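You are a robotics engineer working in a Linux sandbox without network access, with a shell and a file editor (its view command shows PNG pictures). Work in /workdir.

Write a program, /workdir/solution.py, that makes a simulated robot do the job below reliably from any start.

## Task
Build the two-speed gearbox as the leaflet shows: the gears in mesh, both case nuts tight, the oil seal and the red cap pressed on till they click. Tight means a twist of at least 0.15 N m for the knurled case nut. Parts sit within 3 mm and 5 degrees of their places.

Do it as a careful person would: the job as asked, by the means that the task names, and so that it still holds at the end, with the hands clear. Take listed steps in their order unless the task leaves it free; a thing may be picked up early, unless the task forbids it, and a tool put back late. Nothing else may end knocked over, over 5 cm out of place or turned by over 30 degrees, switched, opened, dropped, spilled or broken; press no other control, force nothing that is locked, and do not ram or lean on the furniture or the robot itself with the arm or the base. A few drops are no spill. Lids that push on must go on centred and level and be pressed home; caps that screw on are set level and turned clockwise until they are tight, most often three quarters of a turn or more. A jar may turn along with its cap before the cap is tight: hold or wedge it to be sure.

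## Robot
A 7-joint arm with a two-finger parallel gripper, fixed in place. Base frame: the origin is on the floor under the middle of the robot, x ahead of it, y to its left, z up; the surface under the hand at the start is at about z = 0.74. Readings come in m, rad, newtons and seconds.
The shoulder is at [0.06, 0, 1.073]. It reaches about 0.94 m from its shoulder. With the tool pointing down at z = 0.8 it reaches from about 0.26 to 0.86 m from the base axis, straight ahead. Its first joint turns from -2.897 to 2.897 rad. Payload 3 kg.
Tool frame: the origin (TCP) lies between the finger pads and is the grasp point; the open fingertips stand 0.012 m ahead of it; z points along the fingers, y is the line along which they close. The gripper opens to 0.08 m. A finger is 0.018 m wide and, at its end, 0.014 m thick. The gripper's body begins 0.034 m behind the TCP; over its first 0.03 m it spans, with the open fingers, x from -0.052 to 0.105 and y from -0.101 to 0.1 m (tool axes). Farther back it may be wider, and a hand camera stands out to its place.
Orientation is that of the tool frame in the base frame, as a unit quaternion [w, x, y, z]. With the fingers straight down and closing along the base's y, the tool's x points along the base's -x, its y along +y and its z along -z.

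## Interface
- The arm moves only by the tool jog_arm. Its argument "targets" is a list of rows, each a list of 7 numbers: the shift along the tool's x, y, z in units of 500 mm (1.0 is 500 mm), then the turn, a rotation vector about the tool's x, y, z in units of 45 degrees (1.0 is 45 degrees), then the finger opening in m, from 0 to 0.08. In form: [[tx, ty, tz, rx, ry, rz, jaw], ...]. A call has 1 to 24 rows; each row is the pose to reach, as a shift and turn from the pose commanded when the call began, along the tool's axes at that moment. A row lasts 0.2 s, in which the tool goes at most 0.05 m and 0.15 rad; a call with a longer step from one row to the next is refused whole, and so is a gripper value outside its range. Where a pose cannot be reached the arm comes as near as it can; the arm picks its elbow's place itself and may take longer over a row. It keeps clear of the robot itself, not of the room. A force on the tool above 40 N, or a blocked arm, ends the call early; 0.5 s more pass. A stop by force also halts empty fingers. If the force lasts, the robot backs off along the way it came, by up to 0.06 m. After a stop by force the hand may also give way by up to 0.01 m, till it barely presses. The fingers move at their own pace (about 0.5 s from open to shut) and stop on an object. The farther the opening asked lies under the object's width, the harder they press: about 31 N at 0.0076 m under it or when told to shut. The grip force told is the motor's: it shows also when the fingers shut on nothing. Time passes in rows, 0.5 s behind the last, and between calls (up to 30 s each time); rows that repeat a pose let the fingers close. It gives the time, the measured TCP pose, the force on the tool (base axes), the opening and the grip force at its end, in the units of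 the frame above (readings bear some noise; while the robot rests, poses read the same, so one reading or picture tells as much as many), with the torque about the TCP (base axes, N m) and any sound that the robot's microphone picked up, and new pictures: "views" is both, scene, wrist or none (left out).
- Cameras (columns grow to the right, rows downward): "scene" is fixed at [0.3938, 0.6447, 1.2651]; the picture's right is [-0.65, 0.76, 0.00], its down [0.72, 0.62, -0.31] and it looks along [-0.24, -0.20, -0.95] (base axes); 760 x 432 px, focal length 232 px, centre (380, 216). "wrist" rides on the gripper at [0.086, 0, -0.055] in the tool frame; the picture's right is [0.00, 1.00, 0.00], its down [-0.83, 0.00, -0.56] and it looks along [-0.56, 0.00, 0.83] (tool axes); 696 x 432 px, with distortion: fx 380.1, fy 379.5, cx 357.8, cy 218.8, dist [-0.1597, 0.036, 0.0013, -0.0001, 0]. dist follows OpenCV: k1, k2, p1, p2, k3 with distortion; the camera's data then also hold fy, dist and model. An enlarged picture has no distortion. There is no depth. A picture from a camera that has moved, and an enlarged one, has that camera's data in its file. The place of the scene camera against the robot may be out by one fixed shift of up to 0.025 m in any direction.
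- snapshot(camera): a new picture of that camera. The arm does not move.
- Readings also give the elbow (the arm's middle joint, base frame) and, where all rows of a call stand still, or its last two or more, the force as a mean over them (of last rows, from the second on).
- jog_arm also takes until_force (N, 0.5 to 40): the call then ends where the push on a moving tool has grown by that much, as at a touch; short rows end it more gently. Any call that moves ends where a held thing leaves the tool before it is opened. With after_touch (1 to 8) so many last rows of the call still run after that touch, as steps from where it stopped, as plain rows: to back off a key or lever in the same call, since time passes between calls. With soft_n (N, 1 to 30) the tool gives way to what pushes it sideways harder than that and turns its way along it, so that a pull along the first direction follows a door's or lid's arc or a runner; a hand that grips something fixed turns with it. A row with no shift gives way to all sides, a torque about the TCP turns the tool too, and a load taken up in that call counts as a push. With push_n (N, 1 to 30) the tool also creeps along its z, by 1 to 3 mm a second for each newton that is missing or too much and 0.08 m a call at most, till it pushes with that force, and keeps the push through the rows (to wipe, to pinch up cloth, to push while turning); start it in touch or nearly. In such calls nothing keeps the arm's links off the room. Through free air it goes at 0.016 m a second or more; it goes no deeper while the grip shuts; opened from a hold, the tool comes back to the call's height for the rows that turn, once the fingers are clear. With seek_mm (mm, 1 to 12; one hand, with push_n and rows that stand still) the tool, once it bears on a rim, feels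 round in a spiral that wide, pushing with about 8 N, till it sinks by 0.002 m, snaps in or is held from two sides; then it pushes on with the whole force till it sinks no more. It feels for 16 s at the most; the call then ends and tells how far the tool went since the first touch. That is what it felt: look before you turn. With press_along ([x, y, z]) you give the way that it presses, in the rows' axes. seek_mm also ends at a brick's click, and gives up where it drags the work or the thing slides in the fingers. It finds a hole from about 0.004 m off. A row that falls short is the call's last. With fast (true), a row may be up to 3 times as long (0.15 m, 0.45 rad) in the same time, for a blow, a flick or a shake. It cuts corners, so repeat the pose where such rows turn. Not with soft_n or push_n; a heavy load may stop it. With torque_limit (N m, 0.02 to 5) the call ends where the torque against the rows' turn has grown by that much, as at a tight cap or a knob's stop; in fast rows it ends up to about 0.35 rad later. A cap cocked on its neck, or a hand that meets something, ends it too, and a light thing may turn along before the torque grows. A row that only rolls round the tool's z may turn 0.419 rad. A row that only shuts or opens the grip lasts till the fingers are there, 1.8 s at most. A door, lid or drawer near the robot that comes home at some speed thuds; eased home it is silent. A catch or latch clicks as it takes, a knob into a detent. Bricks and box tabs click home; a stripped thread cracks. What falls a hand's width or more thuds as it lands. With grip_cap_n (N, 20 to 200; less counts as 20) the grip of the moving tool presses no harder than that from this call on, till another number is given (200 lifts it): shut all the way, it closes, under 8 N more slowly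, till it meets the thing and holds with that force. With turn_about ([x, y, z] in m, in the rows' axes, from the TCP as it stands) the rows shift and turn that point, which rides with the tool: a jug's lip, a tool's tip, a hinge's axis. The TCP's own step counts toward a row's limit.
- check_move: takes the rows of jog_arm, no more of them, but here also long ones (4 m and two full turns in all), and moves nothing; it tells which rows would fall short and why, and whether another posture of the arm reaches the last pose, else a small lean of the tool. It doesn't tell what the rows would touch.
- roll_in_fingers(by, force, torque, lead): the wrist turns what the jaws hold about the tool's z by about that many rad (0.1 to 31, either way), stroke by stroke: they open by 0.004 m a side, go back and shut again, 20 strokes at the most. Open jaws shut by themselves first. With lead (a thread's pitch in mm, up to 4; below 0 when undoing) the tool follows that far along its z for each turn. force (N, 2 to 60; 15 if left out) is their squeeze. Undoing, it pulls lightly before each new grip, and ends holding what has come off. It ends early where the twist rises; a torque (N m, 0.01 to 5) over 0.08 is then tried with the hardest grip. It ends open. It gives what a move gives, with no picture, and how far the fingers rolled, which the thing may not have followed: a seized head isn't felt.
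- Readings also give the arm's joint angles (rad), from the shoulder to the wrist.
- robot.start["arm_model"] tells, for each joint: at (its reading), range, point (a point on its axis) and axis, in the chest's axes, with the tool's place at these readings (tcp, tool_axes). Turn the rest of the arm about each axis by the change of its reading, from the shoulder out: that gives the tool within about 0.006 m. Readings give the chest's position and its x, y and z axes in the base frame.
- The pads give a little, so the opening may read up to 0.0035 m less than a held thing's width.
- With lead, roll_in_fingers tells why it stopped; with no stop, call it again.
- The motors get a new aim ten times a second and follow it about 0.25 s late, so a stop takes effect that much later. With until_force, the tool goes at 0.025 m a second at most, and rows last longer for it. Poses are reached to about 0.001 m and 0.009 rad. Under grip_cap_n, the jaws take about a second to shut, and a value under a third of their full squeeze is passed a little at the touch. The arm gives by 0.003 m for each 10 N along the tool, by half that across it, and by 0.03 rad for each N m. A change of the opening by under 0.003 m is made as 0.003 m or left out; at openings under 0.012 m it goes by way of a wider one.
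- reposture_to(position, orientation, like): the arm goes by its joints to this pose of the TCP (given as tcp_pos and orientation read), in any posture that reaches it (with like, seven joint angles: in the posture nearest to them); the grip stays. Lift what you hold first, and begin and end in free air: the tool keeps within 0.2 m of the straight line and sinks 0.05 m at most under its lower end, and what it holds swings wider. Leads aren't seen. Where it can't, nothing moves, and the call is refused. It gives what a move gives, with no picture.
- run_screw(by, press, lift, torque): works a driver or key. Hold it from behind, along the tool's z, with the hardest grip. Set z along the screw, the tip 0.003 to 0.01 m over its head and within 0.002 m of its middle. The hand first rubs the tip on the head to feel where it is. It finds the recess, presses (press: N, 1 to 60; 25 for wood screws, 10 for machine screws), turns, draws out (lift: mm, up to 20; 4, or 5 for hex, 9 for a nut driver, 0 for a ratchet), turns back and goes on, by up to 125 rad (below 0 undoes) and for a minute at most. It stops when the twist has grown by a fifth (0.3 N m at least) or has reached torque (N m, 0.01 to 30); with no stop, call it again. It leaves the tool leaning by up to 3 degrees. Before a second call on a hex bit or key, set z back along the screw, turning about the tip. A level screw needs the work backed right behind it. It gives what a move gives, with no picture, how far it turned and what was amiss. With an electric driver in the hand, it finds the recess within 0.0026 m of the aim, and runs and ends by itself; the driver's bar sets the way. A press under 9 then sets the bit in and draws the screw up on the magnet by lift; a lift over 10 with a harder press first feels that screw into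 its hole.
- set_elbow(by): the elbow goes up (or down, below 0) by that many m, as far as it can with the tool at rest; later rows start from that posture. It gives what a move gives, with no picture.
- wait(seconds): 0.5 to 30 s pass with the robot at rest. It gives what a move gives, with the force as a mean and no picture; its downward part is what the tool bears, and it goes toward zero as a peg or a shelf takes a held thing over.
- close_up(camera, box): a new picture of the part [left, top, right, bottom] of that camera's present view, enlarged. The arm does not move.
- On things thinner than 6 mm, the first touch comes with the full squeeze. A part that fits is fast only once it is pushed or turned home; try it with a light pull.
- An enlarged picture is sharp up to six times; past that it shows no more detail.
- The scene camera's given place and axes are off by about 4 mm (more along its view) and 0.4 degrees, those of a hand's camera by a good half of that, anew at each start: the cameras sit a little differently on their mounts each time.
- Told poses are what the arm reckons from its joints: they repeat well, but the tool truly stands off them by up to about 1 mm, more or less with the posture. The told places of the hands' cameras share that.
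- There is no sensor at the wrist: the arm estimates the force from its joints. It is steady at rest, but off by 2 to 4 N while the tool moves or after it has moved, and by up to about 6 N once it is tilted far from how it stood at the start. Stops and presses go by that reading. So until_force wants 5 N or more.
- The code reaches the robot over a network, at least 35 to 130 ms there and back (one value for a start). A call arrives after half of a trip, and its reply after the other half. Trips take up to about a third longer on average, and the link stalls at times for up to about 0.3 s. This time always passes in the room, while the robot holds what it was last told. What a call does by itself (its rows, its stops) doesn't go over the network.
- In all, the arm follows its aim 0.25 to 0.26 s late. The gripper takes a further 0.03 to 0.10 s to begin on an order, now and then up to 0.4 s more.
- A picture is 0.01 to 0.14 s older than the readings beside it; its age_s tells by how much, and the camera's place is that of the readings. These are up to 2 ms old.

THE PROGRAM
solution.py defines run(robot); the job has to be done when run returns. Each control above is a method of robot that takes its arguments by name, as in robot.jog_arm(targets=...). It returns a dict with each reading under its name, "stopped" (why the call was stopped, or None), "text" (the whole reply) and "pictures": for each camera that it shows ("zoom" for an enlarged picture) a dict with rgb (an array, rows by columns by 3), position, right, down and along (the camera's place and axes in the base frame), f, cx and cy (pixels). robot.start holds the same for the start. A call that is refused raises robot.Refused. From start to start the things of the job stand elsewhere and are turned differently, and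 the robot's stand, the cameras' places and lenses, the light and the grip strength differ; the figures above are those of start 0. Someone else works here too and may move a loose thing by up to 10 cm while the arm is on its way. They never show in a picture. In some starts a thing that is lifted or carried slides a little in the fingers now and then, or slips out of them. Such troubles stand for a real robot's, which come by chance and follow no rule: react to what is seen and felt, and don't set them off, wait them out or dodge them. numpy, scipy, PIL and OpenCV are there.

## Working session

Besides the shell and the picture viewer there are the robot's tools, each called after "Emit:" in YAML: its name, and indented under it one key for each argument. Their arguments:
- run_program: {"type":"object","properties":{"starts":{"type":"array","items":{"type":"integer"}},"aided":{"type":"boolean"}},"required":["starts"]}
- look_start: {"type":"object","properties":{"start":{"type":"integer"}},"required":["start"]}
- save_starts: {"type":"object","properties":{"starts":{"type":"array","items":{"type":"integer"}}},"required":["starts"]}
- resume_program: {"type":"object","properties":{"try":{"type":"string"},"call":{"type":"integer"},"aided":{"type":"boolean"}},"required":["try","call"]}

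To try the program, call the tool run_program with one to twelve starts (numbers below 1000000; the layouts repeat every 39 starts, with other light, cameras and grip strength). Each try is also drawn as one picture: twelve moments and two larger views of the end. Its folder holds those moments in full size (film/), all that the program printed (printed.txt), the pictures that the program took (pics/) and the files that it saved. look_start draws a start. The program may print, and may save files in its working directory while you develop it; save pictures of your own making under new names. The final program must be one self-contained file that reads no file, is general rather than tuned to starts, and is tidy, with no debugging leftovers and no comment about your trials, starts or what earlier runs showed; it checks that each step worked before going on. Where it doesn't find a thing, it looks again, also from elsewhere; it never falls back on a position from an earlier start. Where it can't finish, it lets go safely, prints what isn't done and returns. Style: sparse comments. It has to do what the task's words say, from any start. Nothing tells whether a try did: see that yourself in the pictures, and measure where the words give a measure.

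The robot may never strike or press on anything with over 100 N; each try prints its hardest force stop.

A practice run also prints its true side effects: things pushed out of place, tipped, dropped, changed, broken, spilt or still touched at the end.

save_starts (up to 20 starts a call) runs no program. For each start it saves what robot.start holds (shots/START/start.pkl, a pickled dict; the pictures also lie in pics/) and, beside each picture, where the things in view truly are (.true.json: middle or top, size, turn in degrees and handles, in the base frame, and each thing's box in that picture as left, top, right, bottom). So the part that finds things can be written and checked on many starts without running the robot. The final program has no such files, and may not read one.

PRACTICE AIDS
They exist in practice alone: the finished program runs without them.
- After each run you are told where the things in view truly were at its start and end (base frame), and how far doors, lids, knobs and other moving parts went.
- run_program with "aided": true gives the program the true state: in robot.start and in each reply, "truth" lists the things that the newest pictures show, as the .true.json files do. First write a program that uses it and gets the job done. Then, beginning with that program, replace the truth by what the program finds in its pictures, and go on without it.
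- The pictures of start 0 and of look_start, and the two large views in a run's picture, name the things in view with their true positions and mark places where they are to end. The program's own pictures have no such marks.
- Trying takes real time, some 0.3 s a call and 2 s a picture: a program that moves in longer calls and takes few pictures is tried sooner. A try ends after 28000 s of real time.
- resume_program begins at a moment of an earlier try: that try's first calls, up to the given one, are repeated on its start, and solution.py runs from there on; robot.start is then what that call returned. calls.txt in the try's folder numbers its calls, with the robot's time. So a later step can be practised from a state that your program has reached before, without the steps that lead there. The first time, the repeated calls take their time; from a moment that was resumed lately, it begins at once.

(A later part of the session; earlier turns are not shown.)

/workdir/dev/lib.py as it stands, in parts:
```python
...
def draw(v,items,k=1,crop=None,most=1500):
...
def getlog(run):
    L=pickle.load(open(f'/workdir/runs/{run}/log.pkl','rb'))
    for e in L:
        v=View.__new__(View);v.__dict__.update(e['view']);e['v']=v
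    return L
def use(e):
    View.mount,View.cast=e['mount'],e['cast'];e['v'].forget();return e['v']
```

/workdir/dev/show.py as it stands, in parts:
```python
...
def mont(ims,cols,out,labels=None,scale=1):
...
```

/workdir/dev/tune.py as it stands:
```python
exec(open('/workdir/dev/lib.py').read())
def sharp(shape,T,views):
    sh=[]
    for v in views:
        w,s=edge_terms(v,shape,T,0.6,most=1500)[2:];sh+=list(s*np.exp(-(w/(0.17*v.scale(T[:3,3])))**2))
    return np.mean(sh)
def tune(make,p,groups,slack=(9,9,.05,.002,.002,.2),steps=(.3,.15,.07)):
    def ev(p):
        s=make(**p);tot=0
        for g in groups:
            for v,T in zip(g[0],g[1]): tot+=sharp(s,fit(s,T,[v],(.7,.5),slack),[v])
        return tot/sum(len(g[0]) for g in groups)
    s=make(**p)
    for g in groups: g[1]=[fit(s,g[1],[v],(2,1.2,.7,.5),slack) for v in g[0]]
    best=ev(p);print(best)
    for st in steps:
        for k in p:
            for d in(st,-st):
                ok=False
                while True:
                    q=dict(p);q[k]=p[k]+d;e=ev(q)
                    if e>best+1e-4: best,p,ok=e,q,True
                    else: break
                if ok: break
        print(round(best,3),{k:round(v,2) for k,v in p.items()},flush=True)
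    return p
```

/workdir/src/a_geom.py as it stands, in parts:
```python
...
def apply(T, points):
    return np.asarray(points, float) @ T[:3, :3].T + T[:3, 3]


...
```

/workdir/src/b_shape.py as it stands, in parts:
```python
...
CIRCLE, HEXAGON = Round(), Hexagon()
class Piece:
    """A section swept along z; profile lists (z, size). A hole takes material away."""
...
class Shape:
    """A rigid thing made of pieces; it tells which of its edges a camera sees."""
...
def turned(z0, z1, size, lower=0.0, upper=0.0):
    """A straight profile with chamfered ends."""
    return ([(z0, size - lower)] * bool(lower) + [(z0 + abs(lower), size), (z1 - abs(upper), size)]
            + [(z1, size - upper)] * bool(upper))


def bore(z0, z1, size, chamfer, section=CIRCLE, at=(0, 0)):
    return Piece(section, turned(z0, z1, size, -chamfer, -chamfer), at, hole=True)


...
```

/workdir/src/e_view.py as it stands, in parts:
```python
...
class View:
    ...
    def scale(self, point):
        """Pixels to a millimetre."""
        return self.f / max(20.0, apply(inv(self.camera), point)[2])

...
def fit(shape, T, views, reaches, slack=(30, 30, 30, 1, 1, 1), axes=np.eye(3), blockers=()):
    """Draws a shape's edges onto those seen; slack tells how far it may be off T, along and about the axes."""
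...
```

View /workdir/v/m1.png

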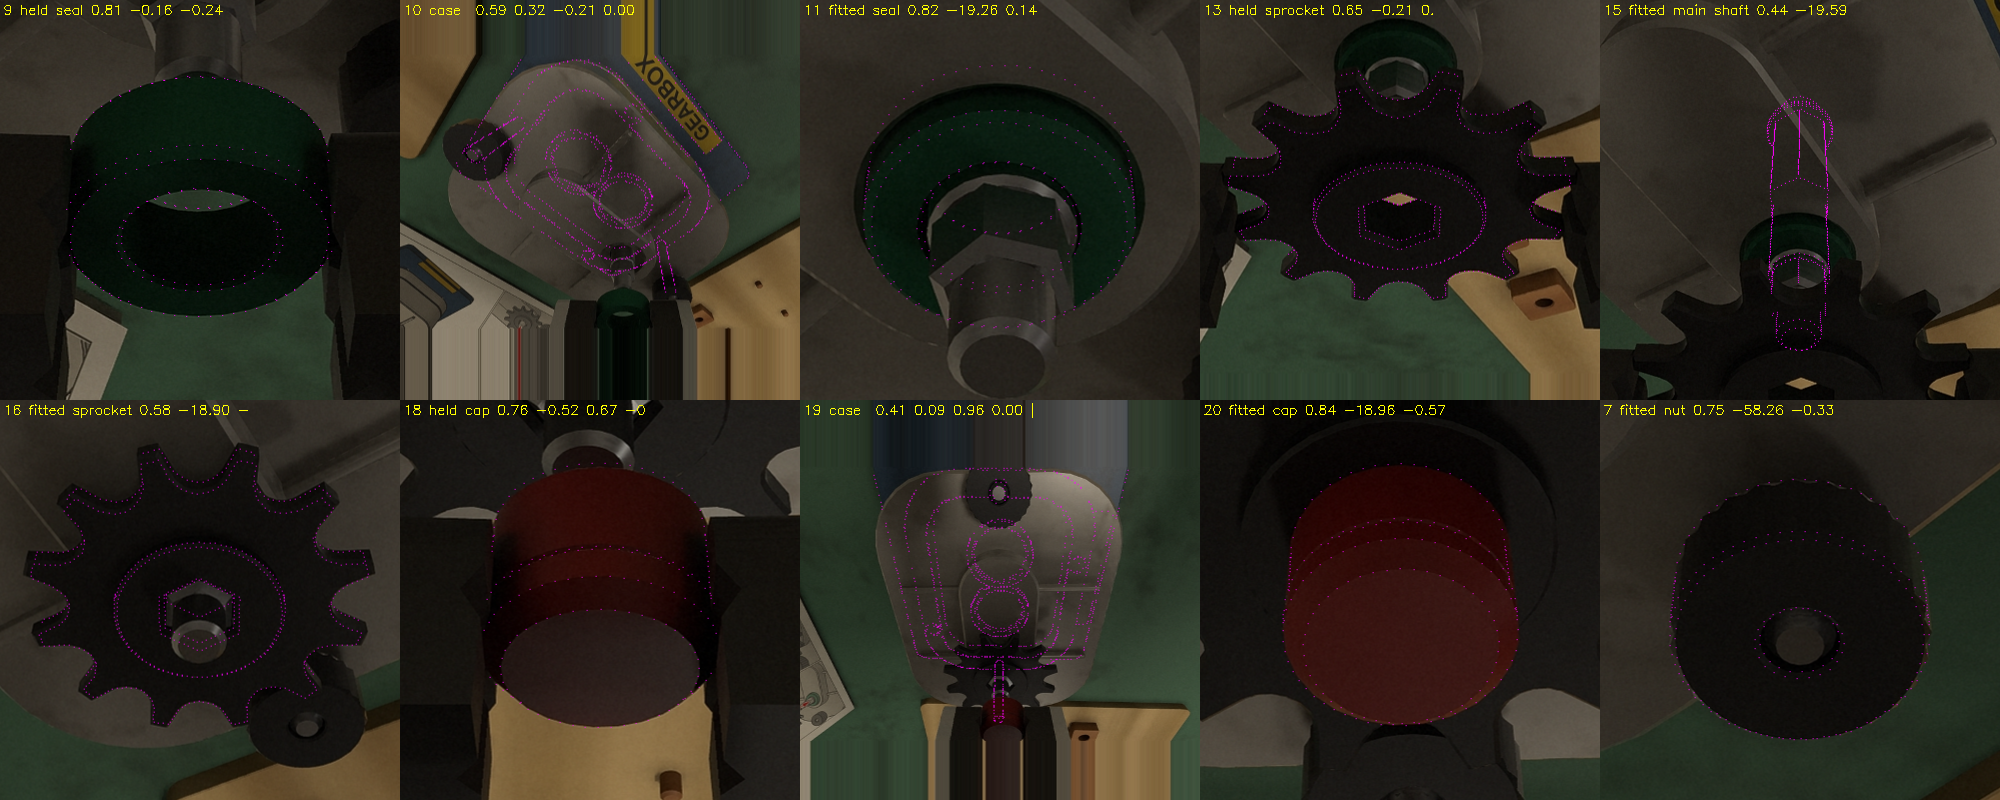

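```bash
cd /workdir && mkdir -p bak && cp -r src bak/src_01 && cat > /tmp/a.py <<'EOF'
exec(open('/workdir/dev/tune.py').read())
L=getlog('021_start6');M=getlog('027_start6')
g=[[use(e) for e in L[12:15]],L[12]['pose']]
g2=[[use(M[18])],M[18]['pose']];g3=[[use(M[20])],M[20]['pose']]
mk=lambda R,h,c,zs,r2,c0:Shape([Piece(CIRCLE,turned(0,zs,R,c0)),Piece(CIRCLE,turned(zs,h,r2,0,c)),bore(-1,8.2,4.2,0)],1.)
p=tune(mk,dict(R=8.7,h=12.4,c=1.6,zs=8.2,r2=9,c0=.5),[g,g2,g3],slack=(9,9,1,.005,.005,.2))
ims=[]
for v,T in zip(g[0]+g2[0]+g3[0],g[1]+g2[1]+g3[1]):
    s=mk(**p);T=fit(s,T,[v],(.7,.5),(9,9,1,.005,.005,.2));v.rgb=np.uint8(255*(v.rgb/255.)**0.55);print(T[:3,3])
    k=380/(28*v.scale(T[:3,3]));ims.append(draw(v,[(s,T)],k,(apply(T,s.middle),14,380)))
mont(ims,5,'v/m1.png',['']*5)
EOF
python3 /tmp/a.py
```

```text
0.7082570284799569
0.723 {'R': 8.7, 'h': 12.7, 'c': 1.6, 'zs': 8.2, 'r2': 9, 'c0': 0.5}
0.737 {'R': 8.7, 'h': 12.55, 'c': 1.6, 'zs': 8.2, 'r2': 9, 'c0': 0.35}
0.737 {'R': 8.7, 'h': 12.55, 'c': 1.6, 'zs': 8.2, 'r2': 9, 'c0': 0.35}
[ 615.36 -537.14  748.88]
[ 614.72 -536.74  748.83]
[ 614.96 -538.    748.31]
[ 564.24 -145.46  857.26]
[ 565.75 -147.67  845.17]
```

View /workdir/v/m1.png

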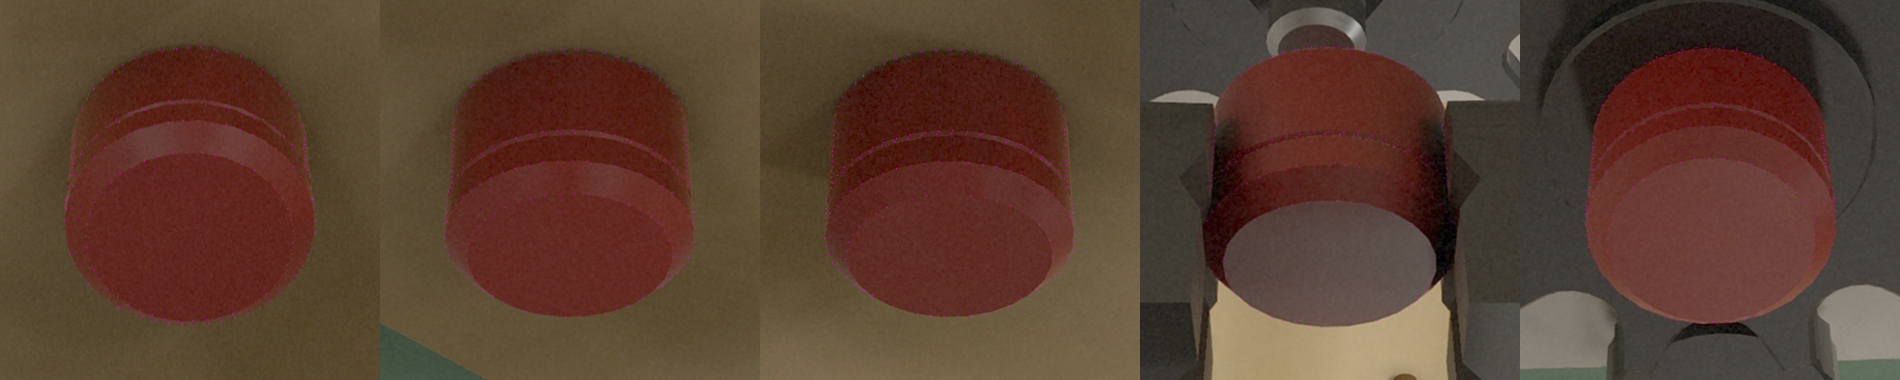

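```bash
cd /workdir && ls && wc -l src/*.py && cat src/a_geom.py src/b_shape.py src/c_parts.py
```

```text
bak
dev
mk.py
pics
runs
shots
solution.py
src
start0
t_truth.py
tools_montage.py
v
   87 src/a_geom.py
  171 src/b_shape.py
  116 src/c_parts.py
  138 src/d_arm.py
  232 src/e_view.py
  200 src/f_bench.py
   79 src/g_plan.py
  320 src/h_job.py
  216 src/i_build.py
 1559 total
"""Builds the two-speed gearbox. Lengths are in millimetres; poses are 4x4 matrices in the base frame."""
import copy
import functools
import itertools
from dataclasses import dataclass

import cv2
import numpy as np
from scipy.spatial.transform import Rotation

PI = np.pi
UP = np.array([0.0, 0.0, 1.0])


# ---------------------------------------------------------------- geometry

def unit(v):
    v = np.asarray(v, float)
    return v / (np.linalg.norm(v, axis=-1, keepdims=True) + 1e-12)


def norm(v):
    return float(np.linalg.norm(v))


def wrap(angle, period=2 * PI):
    return (angle + period / 2) % period - period / 2


def rot(vector):
    return Rotation.from_rotvec(np.array(vector, float)).as_matrix()


def rotvec(matrix):
    return Rotation.from_matrix(matrix[:3, :3]).as_rotvec()


def pose(position=(0, 0, 0), rotation=None):
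    T = np.eye(4)
    T[:3, 3] = position
    if rotation is not None:
        T[:3, :3] = rotation[:3, :3]
    return T


def spin(angle):
    return pose(rotation=rot([0, 0, angle]))


def inv(T):
    return pose(-T[:3, :3].T @ T[:3, 3], T[:3, :3].T)


def apply(T, points):
    return np.asarray(points, float) @ T[:3, :3].T + T[:3, 3]


def shifted(T, by):
    return pose(T[:3, 3] + by, T)


def heading(v):
    return float(np.arctan2(v[1], v[0]))


def direction(angle):
    return np.array([np.cos(angle), np.sin(angle), 0.0])


def between(a, b):
    """The least rotation that takes direction a to direction b."""
    axis = np.cross(unit(a), unit(b))
    return rot(unit(axis) * np.arctan2(norm(axis), unit(a) @ unit(b)))


def angle_between(a, b):
    return float(np.arccos(np.clip(unit(a) @ unit(b), -1, 1)))


def tilt(T):
    return angle_between(T[:3, 2], UP)


def levelled(T):
    return pose(T[:3, 3], between(T[:3, 2], UP) @ T[:3, :3])


# ---------------------------------------------------------------- shapes

class Round:
    """A section whose outline keeps a distance (its size) from a rectangle: a circle, a slot or a rounded box."""

    def __init__(self, half_x=0.0, half_y=0.0):
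        self.half = np.array([half_x, half_y])

    def size_at(self, xy):
        return np.linalg.norm(np.maximum(np.abs(xy) - self.half, 0), axis=-1)

    def outline(self, size):
        quarter = np.linspace(0, PI / 2, 10)
        signs = ((1, 1), (-1, 1), (-1, -1), (1, -1))
        return np.vstack([self.half * s + size * np.c_[np.cos(quarter + k * PI / 2), np.sin(quarter + k * PI / 2)]
                          for k, s in enumerate(signs)])

    def uprights(self, size, eye):
        found = []
        for side in (1, -1):
            centre = np.zeros(2)
            for _ in range(2):
                ray = eye - centre
                normal = direction(heading(ray) + side * np.arccos(min(1.0, size / max(norm(ray), 1e-6))))[:2]
                centre = np.sign(normal) * self.half
            found.append(centre + size * normal)
        return found if self.size_at(eye) > size else []


class Hexagon:
    """Corners on the x axis; the size is half the width across the flats."""
    NORMALS = np.array([direction(PI / 6 + k * PI / 3)[:2] for k in range(3)])

    def size_at(self, xy):
        return np.abs(xy @ self.NORMALS.T).max(-1)

    def outline(self, size):
        return np.array([direction(k * PI / 3)[:2] * size / np.cos(PI / 6) for k in range(6)])

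    def uprights(self, size, eye):
        return self.outline(size)


class Teeth:
    """flank lists (depth under the tip, half width); the first tooth is phase pitches off x; the size is the tip's radius."""

    def __init__(self, count, tip, flank, phase=0.0):
        self.count, self.first = count, phase * 2 * PI / count
        depth, width = np.array(flank, float).T
        self.depth, self.angle = depth, np.arcsin(width / (tip - depth))

    def size_at(self, xy):
        off = np.abs(wrap(np.arctan2(xy[..., 1], xy[..., 0]) - self.first, 2 * PI / self.count))
        return np.linalg.norm(xy, axis=-1) + np.interp(off, self.angle, self.depth)

    def outline(self, size):
        angles = (np.r_[-self.angle[::-1], self.angle] + self.first + np.arange(self.count)[:, None] * 2 * PI / self.count).ravel()
        radii = np.tile(size - np.r_[self.depth[::-1], self.depth], self.count)
        return np.c_[radii * np.cos(angles), radii * np.sin(angles)]

    def uprights(self, size, eye):
        return []


CIRCLE, HEXAGON = Round(), Hexagon()


class Piece:
    """A section swept along z; profile lists (z, size). A hole takes material away."""

    def __init__(self, section, profile, at=(0, 0), hole=False, drawn=None):
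        self.section, self.at, self.hole = section, np.array(at, float), hole
        self.z, self.size = np.array(profile, float).T
        self.drawn = range(len(self.z)) if drawn is None else drawn

    def contains(self, points, margin):
        z = points[..., 2]
        near = (z > self.z[0] + margin) & (z < self.z[-1] - margin)
        size = np.minimum(np.interp(z[near] - margin, self.z, self.size), np.interp(z[near] + margin, self.z, self.size))
        near[near] = self.section.size_at(points[near][:, :2] - self.at) < size - margin
        return near


class Shape:
    """A rigid thing made of pieces; it tells which of its edges a camera sees."""

    def __init__(self, pieces, spacing):
        self.pieces, self.spacing = pieces, spacing
        rings = [self.sample(np.c_[o, np.full(len(o), p.z[k])]) for p in pieces for k in p.drawn
                 for o in [p.section.outline(p.size[k]) + p.at]]
        points, tangents = (np.vstack(x) for x in zip(*rings))
        on_surface = ~self.solid(points, 0.15) & self.solid(points, -0.15)
        self.points, self.tangents = points[on_surface], tangents[on_surface]
        low, high = self.points.min(0), self.points.max(0)
        self.middle, self.height = np.r_[0, 0, low[2] + high[2]] / 2, high[2]
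        self.radius = np.linalg.norm(self.points[:, :2], axis=1).max()
        self.extent = np.linalg.norm(self.points - self.middle, axis=1).max()
        scatter = np.random.default_rng(0).uniform(low - 0.1, high + 0.1, (3000, 3))
        self.filling = scatter[self.solid(scatter, 0.4)][:80]
        walls = [self.sample(np.c_[o, np.full(len(o), z)])[0][::2] for p in pieces if not p.hole
                 for z in np.linspace(p.z[0], p.z[-1], 2 + int(np.ptp(p.z) / 8))
                 for o in [p.section.outline(np.interp(z, p.z, p.size)) + p.at]]
        self.skin = np.vstack(walls + [self.points[::3]])

    def sample(self, loop):
        steps = np.roll(loop, -1, 0) - loop
        ends = np.cumsum(np.linalg.norm(steps, axis=1))
        count = max(12, int(ends[-1] / self.spacing))
        along = (np.arange(count) + 0.5) * ends[-1] / count
        k = np.searchsorted(ends, along)
        tangents = unit(steps[k])
        return loop[k] + steps[k] - tangents * (ends[k] - along)[:, None], tangents

    def solid(self, points, margin=0.0):
        inside = np.zeros(points.shape[:-1], bool)
        for p in self.pieces:
            if p.hole:
                inside &= ~p.contains(points, -margin)
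            else:
                inside |= p.contains(points, margin)
        return inside

    def hides(self, points, eye):
        rays = unit(eye - points)
        nearest = np.sum((self.middle - points) * rays, 1)
        half = np.sqrt(np.maximum(self.extent ** 2 + nearest ** 2 - np.sum((self.middle - points) ** 2, 1), 0))
        enter, leave = np.maximum(nearest - half, 0.5), nearest + half
        hidden = leave > enter
        ways = enter[hidden, None] + (leave - enter)[hidden, None] * np.linspace(0, 1, 28) ** 1.7
        hidden[hidden] = self.solid(points[hidden, None] + rays[hidden, None] * ways[..., None], 0.12).any(1)
        return hidden

    def edges(self, eye, most=700):
        """Visible edge points and their tangents; eye is in the shape's frame."""
        points, tangents = [self.points], [self.tangents]
        for p in self.pieces:
            for k in np.flatnonzero((np.diff(p.z) > 2.5) & (np.abs(np.diff(p.size)) < 0.01)):
                z = np.arange(p.z[k] + 0.8, p.z[k + 1] - 0.5, self.spacing / 2)
                for xy in [] if p.hole else p.section.uprights(p.size[k], eye[:2] - p.at):
                    points.append(np.c_[np.tile(xy + p.at, (len(z), 1)), z])
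                    tangents.append(np.tile(UP, (len(z), 1)))
        points, tangents = np.vstack(points), np.vstack(tangents)
        some = np.random.default_rng(0).permutation(len(points))[:most]
        points, tangents = points[some], tangents[some]
        seen = ~self.hides(points, eye) & (np.abs(np.sum(unit(eye - points) * tangents, 1)) < 0.97)
        return points[seen], tangents[seen]


def turned(z0, z1, size, lower=0.0, upper=0.0):
    """A straight profile with chamfered ends."""
    return ([(z0, size - lower)] * bool(lower) + [(z0 + abs(lower), size), (z1 - abs(upper), size)]
            + [(z1, size - upper)] * bool(upper))


def bore(z0, z1, size, chamfer, section=CIRCLE, at=(0, 0)):
    return Piece(section, turned(z0, z1, size, -chamfer, -chamfer), at, hole=True)


def ring(radius, height, chamfer, hole, hole_chamfer):
    return [Piece(CIRCLE, turned(0, height, radius, chamfer, chamfer)), bore(0, height, hole, hole_chamfer)]


def gear(count, hole, section):
    teeth = Teeth(count, count + 2, [(0, 0.3), (2.2, 1.3), (4.3, 1.3)])
    return [Piece(teeth, turned(0, 9, count + 2)), bore(0, 9, hole, 0.8, section)]


def block(half_x, half_y, corner, z0, z1, at=(0, 0), drawn=None):
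    return Piece(Round(half_x - corner, half_y - corner), turned(z0, z1, corner), at, drawn=drawn)


# ---------------------------------------------------------------- the things of the job

TABLE, BOARD = 740.0, 749.0
LEAFLET_SLOPE = np.radians(58)
MAIN, LAY = (-19.5, 0), (19.5, 0)
STUDS, DOWEL_HOLES = ((58, 0), (-58, 0)), ((18, -46), (-28, 46))
OUTLINE = Round(32, 20)
SHAFT_FOOT = [Piece(CIRCLE, turned(0, 9, 6, 1)), Piece(CIRCLE, turned(9, 11, 9, 0.4, 0.4)),
              Piece(HEXAGON, [(11, 6.5), (42.7, 6.5), (44.5, 5.2)], drawn=[0, 1])]

PLANK = block(150, 150, 9, 0, 9, drawn=[1])

SHAPES = {
    "board": Shape([PLANK], 6.0),
    "holder board": Shape([PLANK, *[block(3, 55, 0.1, 9, 17, (x, -72)) for x in (-102, -42)],
                           *[block(14, 14, 2, 9, 19, (x, -35)) for x in (45, 108)],
                           *[block(12, 12, 2, 9, 19, (x, 110)) for x in (50, 109)],
                           *[Piece(CIRCLE, turned(9, 19, 2.6), (x, 38)) for x in (48, 109)]], 3.0),
    "gear board": Shape([PLANK, *[block(3, 17.5, 0.1, 9, 17, (x, -6)) for x in (62, 76.5)]], 3.0),
    "leaflet": Shape([block(208, 260, 0.1, -90, 0, (0, 260), drawn=[1])], 8.0),
    "case": Shape([block(80, 75, 9, 4, 12, drawn=[1]), block(42, 6.5, 0.1, 11, 12.1, (0, -66), drawn=[1]),
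                   Piece(Round(31.4, 19.4), turned(27.5, 44, 32.9, 0, 0.5)),
                   Piece(Round(31.1, 19.1), turned(30, 44, 20.9, 0, -0.5), hole=True),
                   *[Piece(CIRCLE, turned(30, 35, 20.45, 0, 0.4), at) for at in (MAIN, LAY)],
                   *[Piece(CIRCLE, turned(30, 35, 16.2, 0, -0.95), at, hole=True) for at in (MAIN, LAY)],
                   *[Piece(CIRCLE, turned(34, 44, 4.15, 0, -0.8), at, hole=True) for at in DOWEL_HOLES],
                   *[Piece(CIRCLE, turned(44, 95, 3, 0, 1), at) for at in STUDS]], 2.0),
    "bearing": Shape(ring(16, 10, 0.65, 6.2, 0.9) + [Piece(CIRCLE, turned(0, 10, r)) for r in (13.1, 8.9)]
                     + [bore(0, 10, 6.2, 0.9)], 1.0),
    "lay shaft": Shape(SHAFT_FOOT + [Piece(CIRCLE, turned(43, 57, 6, 0, 1.4), drawn=[1, 2])], 1.0),
    "main shaft": Shape(SHAFT_FOOT + [Piece(CIRCLE, turned(43, 66.9, 6, 0, 0.6), drawn=[1, 2]),
                                      Piece(HEXAGON, [(66.9, 5), (74.4, 5), (75.8, 3.5)], drawn=[0, 1]),
                                      Piece(CIRCLE, turned(75, 82, 4, 0, 1), drawn=[1, 2])], 1.0),
    "large gear": Shape(gear(26, 7.8, CIRCLE), 0.8),
    "pinion": Shape(gear(13, 6.75, HEXAGON), 0.8),
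    "large brass gear": Shape(gear(22, 7.8, CIRCLE), 0.8),
    "small brass gear": Shape(gear(17, 6.75, HEXAGON), 0.8),
    "selector ring": Shape([Piece(CIRCLE, turned(0, 3.6, 16, 0.4, 0.4)), Piece(CIRCLE, turned(3.6, 8.4, 12.5)),
                            Piece(CIRCLE, turned(8.4, 12, 16, 0.4, 0.4)), bore(0, 12, 6.75, 0.8, HEXAGON)], 1.0),
    "spacer": Shape(ring(11, 12, 0.45, 7.8, 0.7), 1.0),
    "washer": Shape(ring(13, 2, 0, 7.8, 0), 1.0),
    "dowel": Shape([Piece(CIRCLE, turned(0, 22, 4, 0.8, 0.8))], 0.7),
    "gasket": Shape([Piece(OUTLINE, turned(0, 1.5, 32)), bore(0, 1.5, 20, 0, OUTLINE),
                     *[bore(0, 1.5, 3.6, 0, at=at) for at in STUDS], *[bore(0, 1.5, 4.5, 0, at=at) for at in DOWEL_HOLES]], 1.5),
    "cover": Shape([Piece(OUTLINE, turned(0, 36, 32, 0, 1)), Piece(Round(19.5), turned(36, 47, 17, 0, 0.9)),
                    Piece(CIRCLE, turned(42, 47, 11.2, 0, -0.8), MAIN, hole=True), bore(25, 42, 6.3, 0, at=MAIN),
                    *[bore(0, 36, 3.3, 0.5, at=at) for at in STUDS]], 1.5),
    "nut": Shape([Piece(CIRCLE, turned(0, 4.3, 6.5)), Piece(CIRCLE, turned(4.3, 12.8, 10.95, 0, 0.5)), bore(0, 12.8, 3.35, 0.4)], 1.0),
    "seal": Shape(ring(10.95, 8, 0.7, 6.25, 0.35), 1.0),
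    "sprocket": Shape([Piece(Teeth(12, 25.9, [(0, 1.3), (3.5, 2), (5.3, 3.3), (6, 5)], 0.5), turned(2.4, 5.7, 25.9)),
                       Piece(CIRCLE, turned(0, 8, 13, 0.5, 0.5)), bore(0, 8, 5.25, 0.8, HEXAGON)], 0.8),
    "cap": Shape([Piece(CIRCLE, turned(0, 8.2, 8.7)), Piece(CIRCLE, turned(8.2, 12.4, 9, 0, 1.6)), bore(-1, 8.2, 4.2, 0)], 1.0),
}


TIPPED = ((17, 10), (34, 14))
ROLLING = ((17, 8), (35, 12), (55, 12), (90, 24))
TUMBLING = ROLLING + ((125, 12), (145, 12), (163, 8))


def around(width, count=24, first=0.0):
    """Grips across a part's axis: the middle of each, the camera's side and the width held."""
    return [((0, 0), first + 2 * PI * k / count, width) for k in range(count)]


def along_band():
    spots = [((x, y), 0.0) for x in (-6, 8, 15, 22) for y in (-46, 46)]
    spots += [((32 + 26 * np.cos(a), side * (20 + 26 * np.sin(a))), side * a + PI / 2) for a in (1.05, 1.3) for side in (1, -1)]
    return [(at, turn + half, 12.5) for at, turn in spots for half in (0, PI)]


@dataclass
class Kind:
    """How a part looks, may lie and is held."""
    colours: tuple
    leans: tuple            # (degrees, directions to try)
    grips: list
    tip: float              # height of the fingertips over the part's foot
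    span: tuple             # the heights between which the fingers may bear on it
    period: float = 0.0     # the turn after which its outline repeats
    phases: int = 1
    count: int = 1
    raised: float = 0.0     # height of its rest over the board
    sided: bool = False     # has a right way up


KINDS = {
    "bearing": Kind(("blue", "grey"), TIPPED, around(32), 5.5, (0.7, 9.3), count=2),
    "lay shaft": Kind(("grey",), ((92, 40),), around(13, 6), 25, (12, 42), PI / 3, 4, sided=True),
    "main shaft": Kind(("grey",), ((91, 48),), around(12), 46, (45, 66), PI / 3, 4, raised=1, sided=True),
    "large gear": Kind(("grey",), TIPPED, around(55.7, 26), 2, (0, 9), 2 * PI / 26, 3),
    "pinion": Kind(("grey",), TIPPED, around(29.5, 26, PI / 2), 4, (0, 9), 2 * PI / 13, 5),
    "selector ring": Kind(("grey",), ROLLING, around(32), 1.5, (0.4, 11.6), PI / 3, 2),
    "spacer": Kind(("bronze",), ROLLING, around(22), 3, (0.5, 11.5)),
    "small brass gear": Kind(("brass",), TIPPED, around(37.7, 34, PI / 2), 2, (0, 9), 2 * PI / 17, 4),
    "large brass gear": Kind(("brass",), TIPPED, around(47.6, 22), 4, (0, 9), 2 * PI / 22, 3),
    "washer": Kind(("grey",), TIPPED, around(26), -2.5, (0, 2), raised=8),
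    "dowel": Kind(("brass",), ((65, 16), (90, 24)), around(8), 11, (0.8, 21.2), count=2),
    "gasket": Kind(("green",), (), along_band(), -2.5, (0, 1.5), 2 * PI, 72, raised=8, sided=True),
    "cover": Kind(("grey",), (), around(34, 2), 37.5, (37, 46), 2 * PI, 72, sided=True),
    "nut": Kind(("grey",), TUMBLING, around(22), 5, (4.4, 12.6), count=2, sided=True),
    "seal": Kind(("deep green", "green"), ROLLING, around(22), 2, (0.7, 7.3)),
    "sprocket": Kind(("grey",), TIPPED, around(51.6, 12), 1.2, (2.4, 5.7), PI / 6, 4),
    "cap": Kind(("red",), TUMBLING, around(18), 2, (0, 10.8), sided=True),
}


class Thing:
    def __init__(self, name, T):
        self.name, self.shape, self.pose = name, SHAPES[name], T

    @property
    def middle(self):
        return apply(self.pose, self.shape.middle)
```

```bash
cd /workdir && cat src/d_arm.py src/e_view.py
```

```text
# ---------------------------------------------------------------- the arm

SHOULDER = np.array([60.0, 0.0, 1073.0])
TIP = 12.0
STIFFNESS = 2.7     # N for each mm that the arm is held back
CAMERA_TILT = np.arctan2(0.5627, 0.8267)
CAMERA = pose([85.8, 0, -55.0], np.c_[[0, 1, 0], [-np.cos(CAMERA_TILT), 0, -np.sin(CAMERA_TILT)],
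                                      [-np.sin(CAMERA_TILT), 0, np.cos(CAMERA_TILT)]])
FLIP = pose(rotation=np.diag([1.0, -1.0, -1.0]))
ROLL_RANGE = (-3.45, 1.88)


def azimuth(point):
    return heading(np.asarray(point) - SHOULDER)


def hand(position, yaw, pitch=0.0):
    """Tool pose with the fingers down and the camera toward yaw; pitch lifts the camera's side."""
    return pose(position, (spin(yaw) @ FLIP)[:3, :3] @ rot([0, pitch, 0]))


def lean_and_yaw(T):
    lean = between(-UP, T[:3, 2])
    return rotvec(lean), heading(lean.T @ T[:3, 0])


def wrist_centre(T):
    flange = T[:3, 3] - 207 * T[:3, 2]
    return flange - 88 * unit(between(-UP, T[:3, 2]) @ direction(azimuth(flange)))


def wrist_roll(T):
    """About what the last joint reads at this tool pose."""
    middle = np.mean(ROLL_RANGE)
    return middle + wrap(azimuth(wrist_centre(T)) - lean_and_yaw(T)[1] + PI - middle)


def reachable(T, stretch=706.0):
    return (290 < norm(wrist_centre(T) - SHOULDER) < stretch and ROLL_RANGE[0] < wrist_roll(T) < ROLL_RANGE[1])


def aimed_at(point, distance, yaw, slant):
    """Tool pose whose camera, on the side yaw and slant from the vertical, looks at point."""
    T = hand((0, 0, 0), yaw, CAMERA_TILT - slant)
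    camera = T @ CAMERA
    return shifted(T, point - camera[:3, 2] * distance - camera[:3, 3])


class Arm:
    """Moves the tool to poses in the base frame, keeping track of the commanded pose."""

    def __init__(self, robot):
        self.robot, self.reply = robot, robot.start
        self.aim, self.jaw = self.tool, 80.0
        self.heard = ""

    @property
    def tool(self):
        w, x, y, z = self.reply["orientation"]
        return pose(1000 * np.array(self.reply["tcp_pos"]), Rotation.from_quat([x, y, z, w]).as_matrix())

    @property
    def width(self):
        return 1000 * self.reply["grip_width"]

    def rows(self, poses, jaws):
        steps = [inv(self.aim) @ T for T in poses]
        return [[*map(float, s[:3, 3] / 500), *map(float, rotvec(s) / (PI / 4)), float(np.clip(jaw / 1000, 0, 0.08))]
                for s, jaw in zip(steps, jaws)]

    def note(self, reply):
        self.reply = reply
        self.heard += " ".join(line for line in reply["text"].splitlines() if "sound" in line or "heard" in line)

    def send(self, poses, pressing=False, jaws=None, **options):
        """One call through the poses; tells whether it ran to its end."""
        begin = self.aim
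        self.note(self.robot.jog_arm(targets=self.rows(poses, jaws or [self.jaw] * len(poses)), **options))
        here = self.tool
        if "on the row's line" in self.reply["text"]:
            line = [begin] + list(poses)
            fine = [self.blend(a, b, f) for a, b in zip(line, line[1:]) for f in np.linspace(0, 1, 21)]
            self.aim = min(fine, key=lambda T: norm(T[:3, 3] - here[:3, 3]) + 30 * norm(rotvec(inv(T) @ here)))
        elif self.reply["stopped"] or "out of reach" in self.reply["text"] or "push_n" in options:
            self.aim = here
        else:
            self.aim = poses[-1]
            if not pressing:
                self.catch_up()
        return not self.reply["stopped"] and "out of reach" not in self.reply["text"]

    def catch_up(self):
        """A lag beyond the arm's own slack means that the commanded pose is misjudged."""
        here = self.tool
        shift, turn = here[:3, 3] - self.aim[:3, 3], rotvec(here @ inv(self.aim))
        shift *= max(0.0, 1 - 1.0 / (norm(shift) + 1e-9))
        turn *= max(0.0, 1 - 0.010 / (norm(turn) + 1e-9))
        self.aim = pose(self.aim[:3, 3] + shift, rot(turn) @ self.aim[:3, :3])

    @staticmethod
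    def blend(a, b, f):
        return pose(a[:3, 3] + f * (b[:3, 3] - a[:3, 3]), a[:3, :3] @ rot(f * rotvec(inv(a) @ b)))

    def path(self, a, b, step):
        """Poses from a to b that turn the wrist the way its joint allows."""
        (lean_a, yaw_a), (lean_b, yaw_b) = lean_and_yaw(a), lean_and_yaw(b)
        turn = wrap(azimuth(wrist_centre(b)) - azimuth(wrist_centre(a))) - wrist_roll(b) + wrist_roll(a)
        turn += wrap(yaw_b - yaw_a - turn)
        if abs(wrap(turn)) < 0.15 and norm(b[:3, 3] - a[:3, 3]) < 50:
            turn = wrap(turn)
        count = max(1, int(np.ceil(max(norm(b[:3, 3] - a[:3, 3]) / step,
                                       (np.hypot(turn, norm(lean_b - lean_a)) + 0.3 * abs(turn) * max(norm(lean_a), norm(lean_b))) / 0.14))))
        return [pose(a[:3, 3] + f * (b[:3, 3] - a[:3, 3]),
                     rot(lean_a + f * (lean_b - lean_a)) @ hand((0, 0, 0), yaw_a + f * turn)[:3, :3])
                for f in np.arange(1, count + 1) / count]

    def move(self, *stations, step=48.0, rest=1, **options):
        """Goes through the stations in straight lines; tells whether it got to the last."""
        poses, last = [], self.aim
        for station in stations:
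            poses += self.path(last, station, step)
            last = station
        poses += [last] * rest
        while poses:
            count = min(len(poses), 24)
            count = next((k for k in range(count) if norm(rotvec(inv(self.aim) @ poses[k])) > 2.9), count)
            if not self.send(poses[:count], **options):
                return False
            poses = poses[count:]
            if poses:
                poses = self.path(self.aim, poses[0], 49.0) + poses[1:]
        return True

    def grip(self, opening, **options):
        self.jaw = opening
        self.send([self.aim], pressing=True, **options)


# ---------------------------------------------------------------- seeing

TINTS = {"wood": (0.17, -0.37), "table": (-0.25, -0.21), "grey": (0.0, -0.06), "brass": (0.22, -0.7),
         "bronze": (0.55, -0.55), "brown": (0.37, -0.38), "green": (-0.43, -0.34), "deep green": (-0.65, -0.24),
         "blue": (-0.22, 0.27), "red": (0.85, -0.05)}


class View:
    """An undistorted picture. mount corrects the camera's told place on the hand; cast is the light's colour."""
    mount, cast = np.eye(4), np.zeros(2)

    def __init__(self, picture, tool=None, opening=80.0):
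        self.rgb, self.opening = picture["rgb"], opening
        self.f, self.centre = float(picture["f"]), np.array([picture["cx"], picture["cy"]]) - 0.5
        axes = Rotation.from_matrix(np.c_[picture["right"], picture["down"], picture["along"]]).as_matrix()
        self.tool = None if tool is None else pose(tool[:3, 3], axes @ CAMERA[:3, :3].T)
        self.told = pose(1000 * np.asarray(picture["position"]), axes) if tool is None else self.tool @ CAMERA
        self.forget()

    def forget(self):
        self.size = np.array(self.rgb.shape[1::-1])
        self.log = np.log(self.rgb.astype(np.float32) + 14)
        self.tensors, self.tints = {}, None

    def cropped(self, point, half, scale):
        """The part round a point, with scale pixels to a millimetre."""
        crop, k, size = copy.copy(self), scale / self.scale(point), 2 * int(half * scale) + 1
        offset = size // 2 - k * self.project(point)
        smooth = cv2.GaussianBlur(self.rgb, (0, 0), 0.4 / k) if k < 0.8 else self.rgb
        crop.rgb = cv2.warpAffine(smooth, np.c_[k * np.eye(2), offset], (size, size), borderMode=cv2.BORDER_REPLICATE)
        crop.f, crop.centre = k * self.f, k * self.centre + offset
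        crop.forget()
        return crop

    def chroma(self):
        smooth = cv2.GaussianBlur(self.log, (0, 0), 0.9)
        return smooth[..., ::2] - smooth[..., 1:2] - View.cast.astype(np.float32)

    def tint(self, *names):
        """How likely each pixel has one of these colours."""
        if self.tints is None:
            gaps = np.square(self.chroma()[:, :, None] - np.float32(list(TINTS.values()))).sum(-1)
            odds = np.exp((gaps.min(-1, keepdims=True) - gaps) / 0.012)
            self.tints = odds / odds.sum(-1, keepdims=True)
        return self.tints[..., [list(TINTS).index(name) for name in names]].sum(-1)

    @property
    def camera(self):
        return self.told if self.tool is None else self.told @ View.mount

    @property
    def eye(self):
        return self.camera[:3, 3]

    def project(self, points):
        p = apply(inv(self.camera), points)
        return p[..., :2] / np.maximum(p[..., 2:], 1.0) * self.f + self.centre

    def onto(self, pixels, height):
        """Where the rays through the pixels meet a level plane."""
        pixels = np.asarray(pixels, float)
        rays = np.concatenate([(pixels - self.centre) / self.f, np.ones_like(pixels[..., :1])], -1) @ self.camera[:3, :3].T
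        return self.eye + rays * (height - self.eye[2]) / np.minimum(rays[..., 2:], -0.05)

    def scale(self, point):
        """Pixels to a millimetre."""
        return self.f / max(20.0, apply(inv(self.camera), point)[2])

    def shows(self, points, margin=3):
        """Which points are in the picture and not behind a finger."""
        pixels = self.project(points)
        shown = ((pixels > margin) & (pixels < self.size - 1 - margin)).all(-1)
        if self.tool is None:
            return shown
        eye = apply(inv(self.tool), self.eye)
        rays = apply(inv(self.tool), points) - eye
        rays[np.abs(rays) < 1e-6] = 1e-6
        for side in (1, -1):
            for near, far, back, front in ((0.3, 15.5, -9.0, TIP + 0.5), (9.0, 40.0, -45.0, -4.0)):
                a = (np.array([-10, side * (self.opening / 2 + near), back]) - eye) / rays
                b = (np.array([10, side * (self.opening / 2 + far), front]) - eye) / rays
                enter, leave = np.minimum(a, b).max(-1), np.maximum(a, b).min(-1)
                shown &= (enter > leave) | (enter > 1)
        return shown

    def sample(self, image, pixels):
        pixels = np.asarray(pixels, np.float32)
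        flat = pixels.reshape(-1, 1, 2) if pixels.ndim < 3 else pixels
        values = cv2.remap(image, flat[..., 0], flat[..., 1], cv2.INTER_LINEAR, borderMode=cv2.BORDER_REPLICATE)
        return values.reshape(pixels.shape[:-1] + image.shape[2:])

    def tensor(self, blur):
        if blur not in self.tensors:
            smooth = cv2.GaussianBlur(self.log, (0, 0), blur)
            gx, gy = (cv2.Sobel(smooth, -1, *order) * (blur / 8) for order in ((1, 0), (0, 1)))
            self.tensors[blur] = np.dstack([(gx * gx).sum(2), (gx * gy).sum(2), (gy * gy).sum(2)])
        return self.tensors[blur]

    def normals(self, points, tangents):
        along = unit(self.project(points + 0.1 * tangents) - self.project(points))
        return np.c_[-along[:, 1], along[:, 0]]

    def match(self, points, tangents, reach):
        """For each model edge point: its normal, the way to the likeliest edge along it, and that edge's strength."""
        n = self.normals(points, tangents)
        blur = 0.9 if reach < 6 else 1.4 if reach < 14 else 2.5
        step = 0.6 * blur
        ways = np.arange(-int(reach / step) - 1, int(reach / step) + 2) * step
        J = self.sample(self.tensor(blur), self.project(points)[:, None] + n[:, None] * ways[:, None])
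        across = J[..., 0] * n[:, :1] ** 2 + 2 * J[..., 1] * n[:, :1] * n[:, 1:] + J[..., 2] * n[:, 1:] ** 2
        edge = np.sqrt(np.maximum(3 * across - 2 * (J[..., 0] + J[..., 2]), 0))
        a, b, c = edge[:, :-2], edge[:, 1:-1], edge[:, 2:]
        strength = b * b / (b * b + 0.025 ** 2) * ((b >= a) & (b > c))
        best = np.arange(len(n)), np.argmax(strength * np.exp(-2 * (ways[1:-1] / reach) ** 2), 1)
        finer = np.clip(0.5 * (a - c)[best] / np.minimum((a - 2 * b + c)[best], -1e-9), -0.5, 0.5)
        return n, ways[1:-1][best[1]] + step * finer, strength[best]


def edge_terms(view, shape, T, reach, blockers=(), most=700):
    """Visible edge points, the pixel gradient along each one's normal, the way to the seen edge, its strength."""
    points, tangents = shape.edges(apply(inv(T), view.eye), most)
    points, tangents = apply(T, points), tangents @ T[:3, :3].T
    shown = view.shows(points)
    for other in blockers:
        shown[shown] = ~other.shape.hides(apply(inv(other.pose), points[shown]), apply(inv(other.pose), view.eye))
    points, tangents = points[shown], tangents[shown]
    if len(points) < 8:
        return np.zeros((0, 3)), np.zeros((0, 3)), np.zeros(0), np.zeros(0)
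    n, ways, strength = view.match(points, tangents, max(2.0, reach * view.scale(points.mean(0))))
    p = apply(inv(view.camera), points)
    gradient = np.c_[n, -np.sum(n * p[:, :2], 1) / p[:, 2]] * (view.f / p[:, 2:])
    return points, gradient @ view.camera[:3, :3].T, ways, strength


def robust_step(rows, ways, weights, cuts, prior, pull):
    step = np.zeros(rows.shape[1])
    for _ in range(6):
        w = weights / (1 + ((ways - rows @ step) / cuts) ** 2)
        step = np.linalg.solve(rows.T @ (rows * w[:, None]) + prior, rows.T @ (w * ways) + prior @ pull)
    return step


def nudged(T, step, about):
    return pose(about + step[:3], rot(step[3:6])) @ shifted(T, -about)


def fit(shape, T, views, reaches, slack=(30, 30, 30, 1, 1, 1), axes=np.eye(3), blockers=()):
    """Draws a shape's edges onto those seen; slack tells how far it may be off T, along and about the axes."""
    start, frame = T, np.kron(np.eye(2), axes[:3, :3])
    prior = frame @ np.diag(1 / np.square(slack)) @ frame.T
    for reach in reaches:
        middle, stack = apply(T, shape.middle), []
        for view in views:
            points, gradient, ways, strength = edge_terms(view, shape, T, reach, blockers)
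            cut = np.full(len(ways), max(0.6, reach * view.scale(middle) / 4))
            stack.append((np.c_[gradient, np.cross(points - middle, gradient)], ways, strength * 60 / (len(ways) + 30) / cut ** 2, cut))
        pull = np.r_[apply(start, shape.middle) - middle, rotvec(start @ inv(T))]
        T = nudged(T, robust_step(*map(np.concatenate, zip(*stack)), prior, pull), middle)
    return T


def support(shape, T, views, blockers=()):
    """The share of a shape's edges that the views bear out."""
    shares = []
    for view in views:
        ways, strength = edge_terms(view, shape, T, 0.9, blockers)[2:]
        shares += list(strength * np.exp(-(ways / max(1.2, 0.4 * view.scale(T[:3, 3]))) ** 2))
    return float(np.sum(shares) / (len(shares) + 8))


def calibrate(shape, T, views):
    """Finds the camera's true place on the hand together with the pose of a thing that stands on the table."""
    slack = np.r_[30, 30, 0.3, 0.002, 0.002, 1, 3, 3, 5, 0.006, 0.006, 0.006, np.full(3 * len(views), 0.3)]
    total, terms = np.zeros(len(slack)), []
    for view in views:
        own = search(view, shape, ("grey", "blue"), [T @ spin(turn) for turn in (0, -0.02, 0.02)], 12)[0]
        own = fit(shape, own, [view], (4, 3, 2, 1.5, 1, 0.8, 0.6), (9, 9, 9, 0.02, 0.02, 0.1))
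        points, gradient, ways, strength = edge_terms(view, shape, own, 0.6, most=2500)
        terms.append((apply(inv(own), points), apply(inv(view.camera), points), gradient @ view.camera[:3, :3], ways, strength))
    for cut in (30, 5, 1, 0.7):
        stack = []
        for k, (view, (model, seen, slope, ways, strength)) in enumerate(zip(views, terms)):
            points, gradient = apply(T, model), slope @ view.camera[:3, :3].T
            each = np.zeros((len(ways), len(views), 3))
            each[:, k] = gradient
            rows = np.c_[gradient, np.cross(points - T[:3, 3], gradient), -slope, -np.cross(seen, slope), each.reshape(len(ways), -1)]
            ways = ways + np.sum(slope * (seen - apply(inv(view.camera), points)), 1)
            stack.append((rows, ways, strength * 500 / (len(ways) + 30), np.full(len(ways), cut)))
        step = robust_step(*map(np.concatenate, zip(*stack)), np.diag(slack ** -2.0), -total)
        total[:12] += step[:12]
        T = nudged(T, step, T[:3, 3])
        View.mount = View.mount @ pose(step[6:9], rot(step[9:12]))
    return T


def search(view, shape, colours, poses, radius):
    """Slides each pose across the picture by up to radius; returns the best place of each, best first."""
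    middle = apply(poses[0], shape.middle)
    scale = np.clip(34 / shape.extent, 0.7, 2.4)
    crop = view.cropped(middle, 1.5 * shape.extent + radius + 12, scale)
    J, maps = crop.tensor(0.9), []
    for c, s in (direction(k * PI / 8)[:2] for k in range(8)):
        edge = np.maximum(3 * (J[..., 0] * c * c + 2 * J[..., 1] * c * s + J[..., 2] * s * s) - 2 * (J[..., 0] + J[..., 2]), 0)
        edge = np.float32(edge / (edge + 0.035 ** 2))
        maps.append(0.5 * (edge + cv2.dilate(edge, np.ones((3, 3)))) - 0.6 * cv2.blur(edge, (11, 11)))
    reach = int(radius * scale)
    windows = np.lib.stride_tricks.sliding_window_view(np.array(maps + [crop.tint(*colours)]), (2 * reach + 1,) * 2, (1, 2))

    def mean(channel, pixels):
        x, y = np.clip(np.round(pixels).astype(int) - reach, 0, windows.shape[1] - 1).T
        return windows[channel, y, x].mean(0)

    found = []
    for T in poses:
        points, tangents = shape.edges(apply(inv(T), view.eye), 300)
        points = apply(T, points)
        n = crop.normals(points, tangents @ T[:3, :3].T)
        score = mean(np.round(np.arctan2(n[:, 1], n[:, 0]) * 8 / PI).astype(int) % 8, crop.project(points))
        score += 0.25 * mean(8, crop.project(apply(T, shape.filling))) - 0.2 * mean(8, surround(crop, shape, T))
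        y, x = np.unravel_index(score.argmax(), score.shape)
        middle = apply(T, shape.middle)
        found.append((score.max(), shifted(T, crop.onto(crop.project(middle) + [x - reach, y - reach], middle[2]) - middle)))
    return [T for _, T in sorted(found, key=lambda pair: -pair[0])]


def surround(view, shape, T):
    """Pixels just outside a shape's outline."""
    pixels = view.project(apply(T, shape.points))
    ways = np.array([direction(k * PI / 12)[:2] for k in range(24)])
    return pixels[np.argmax(pixels @ ways.T, 0)] + ways * (1.5 + 1.5 * view.scale(T[:3, 3]))
```

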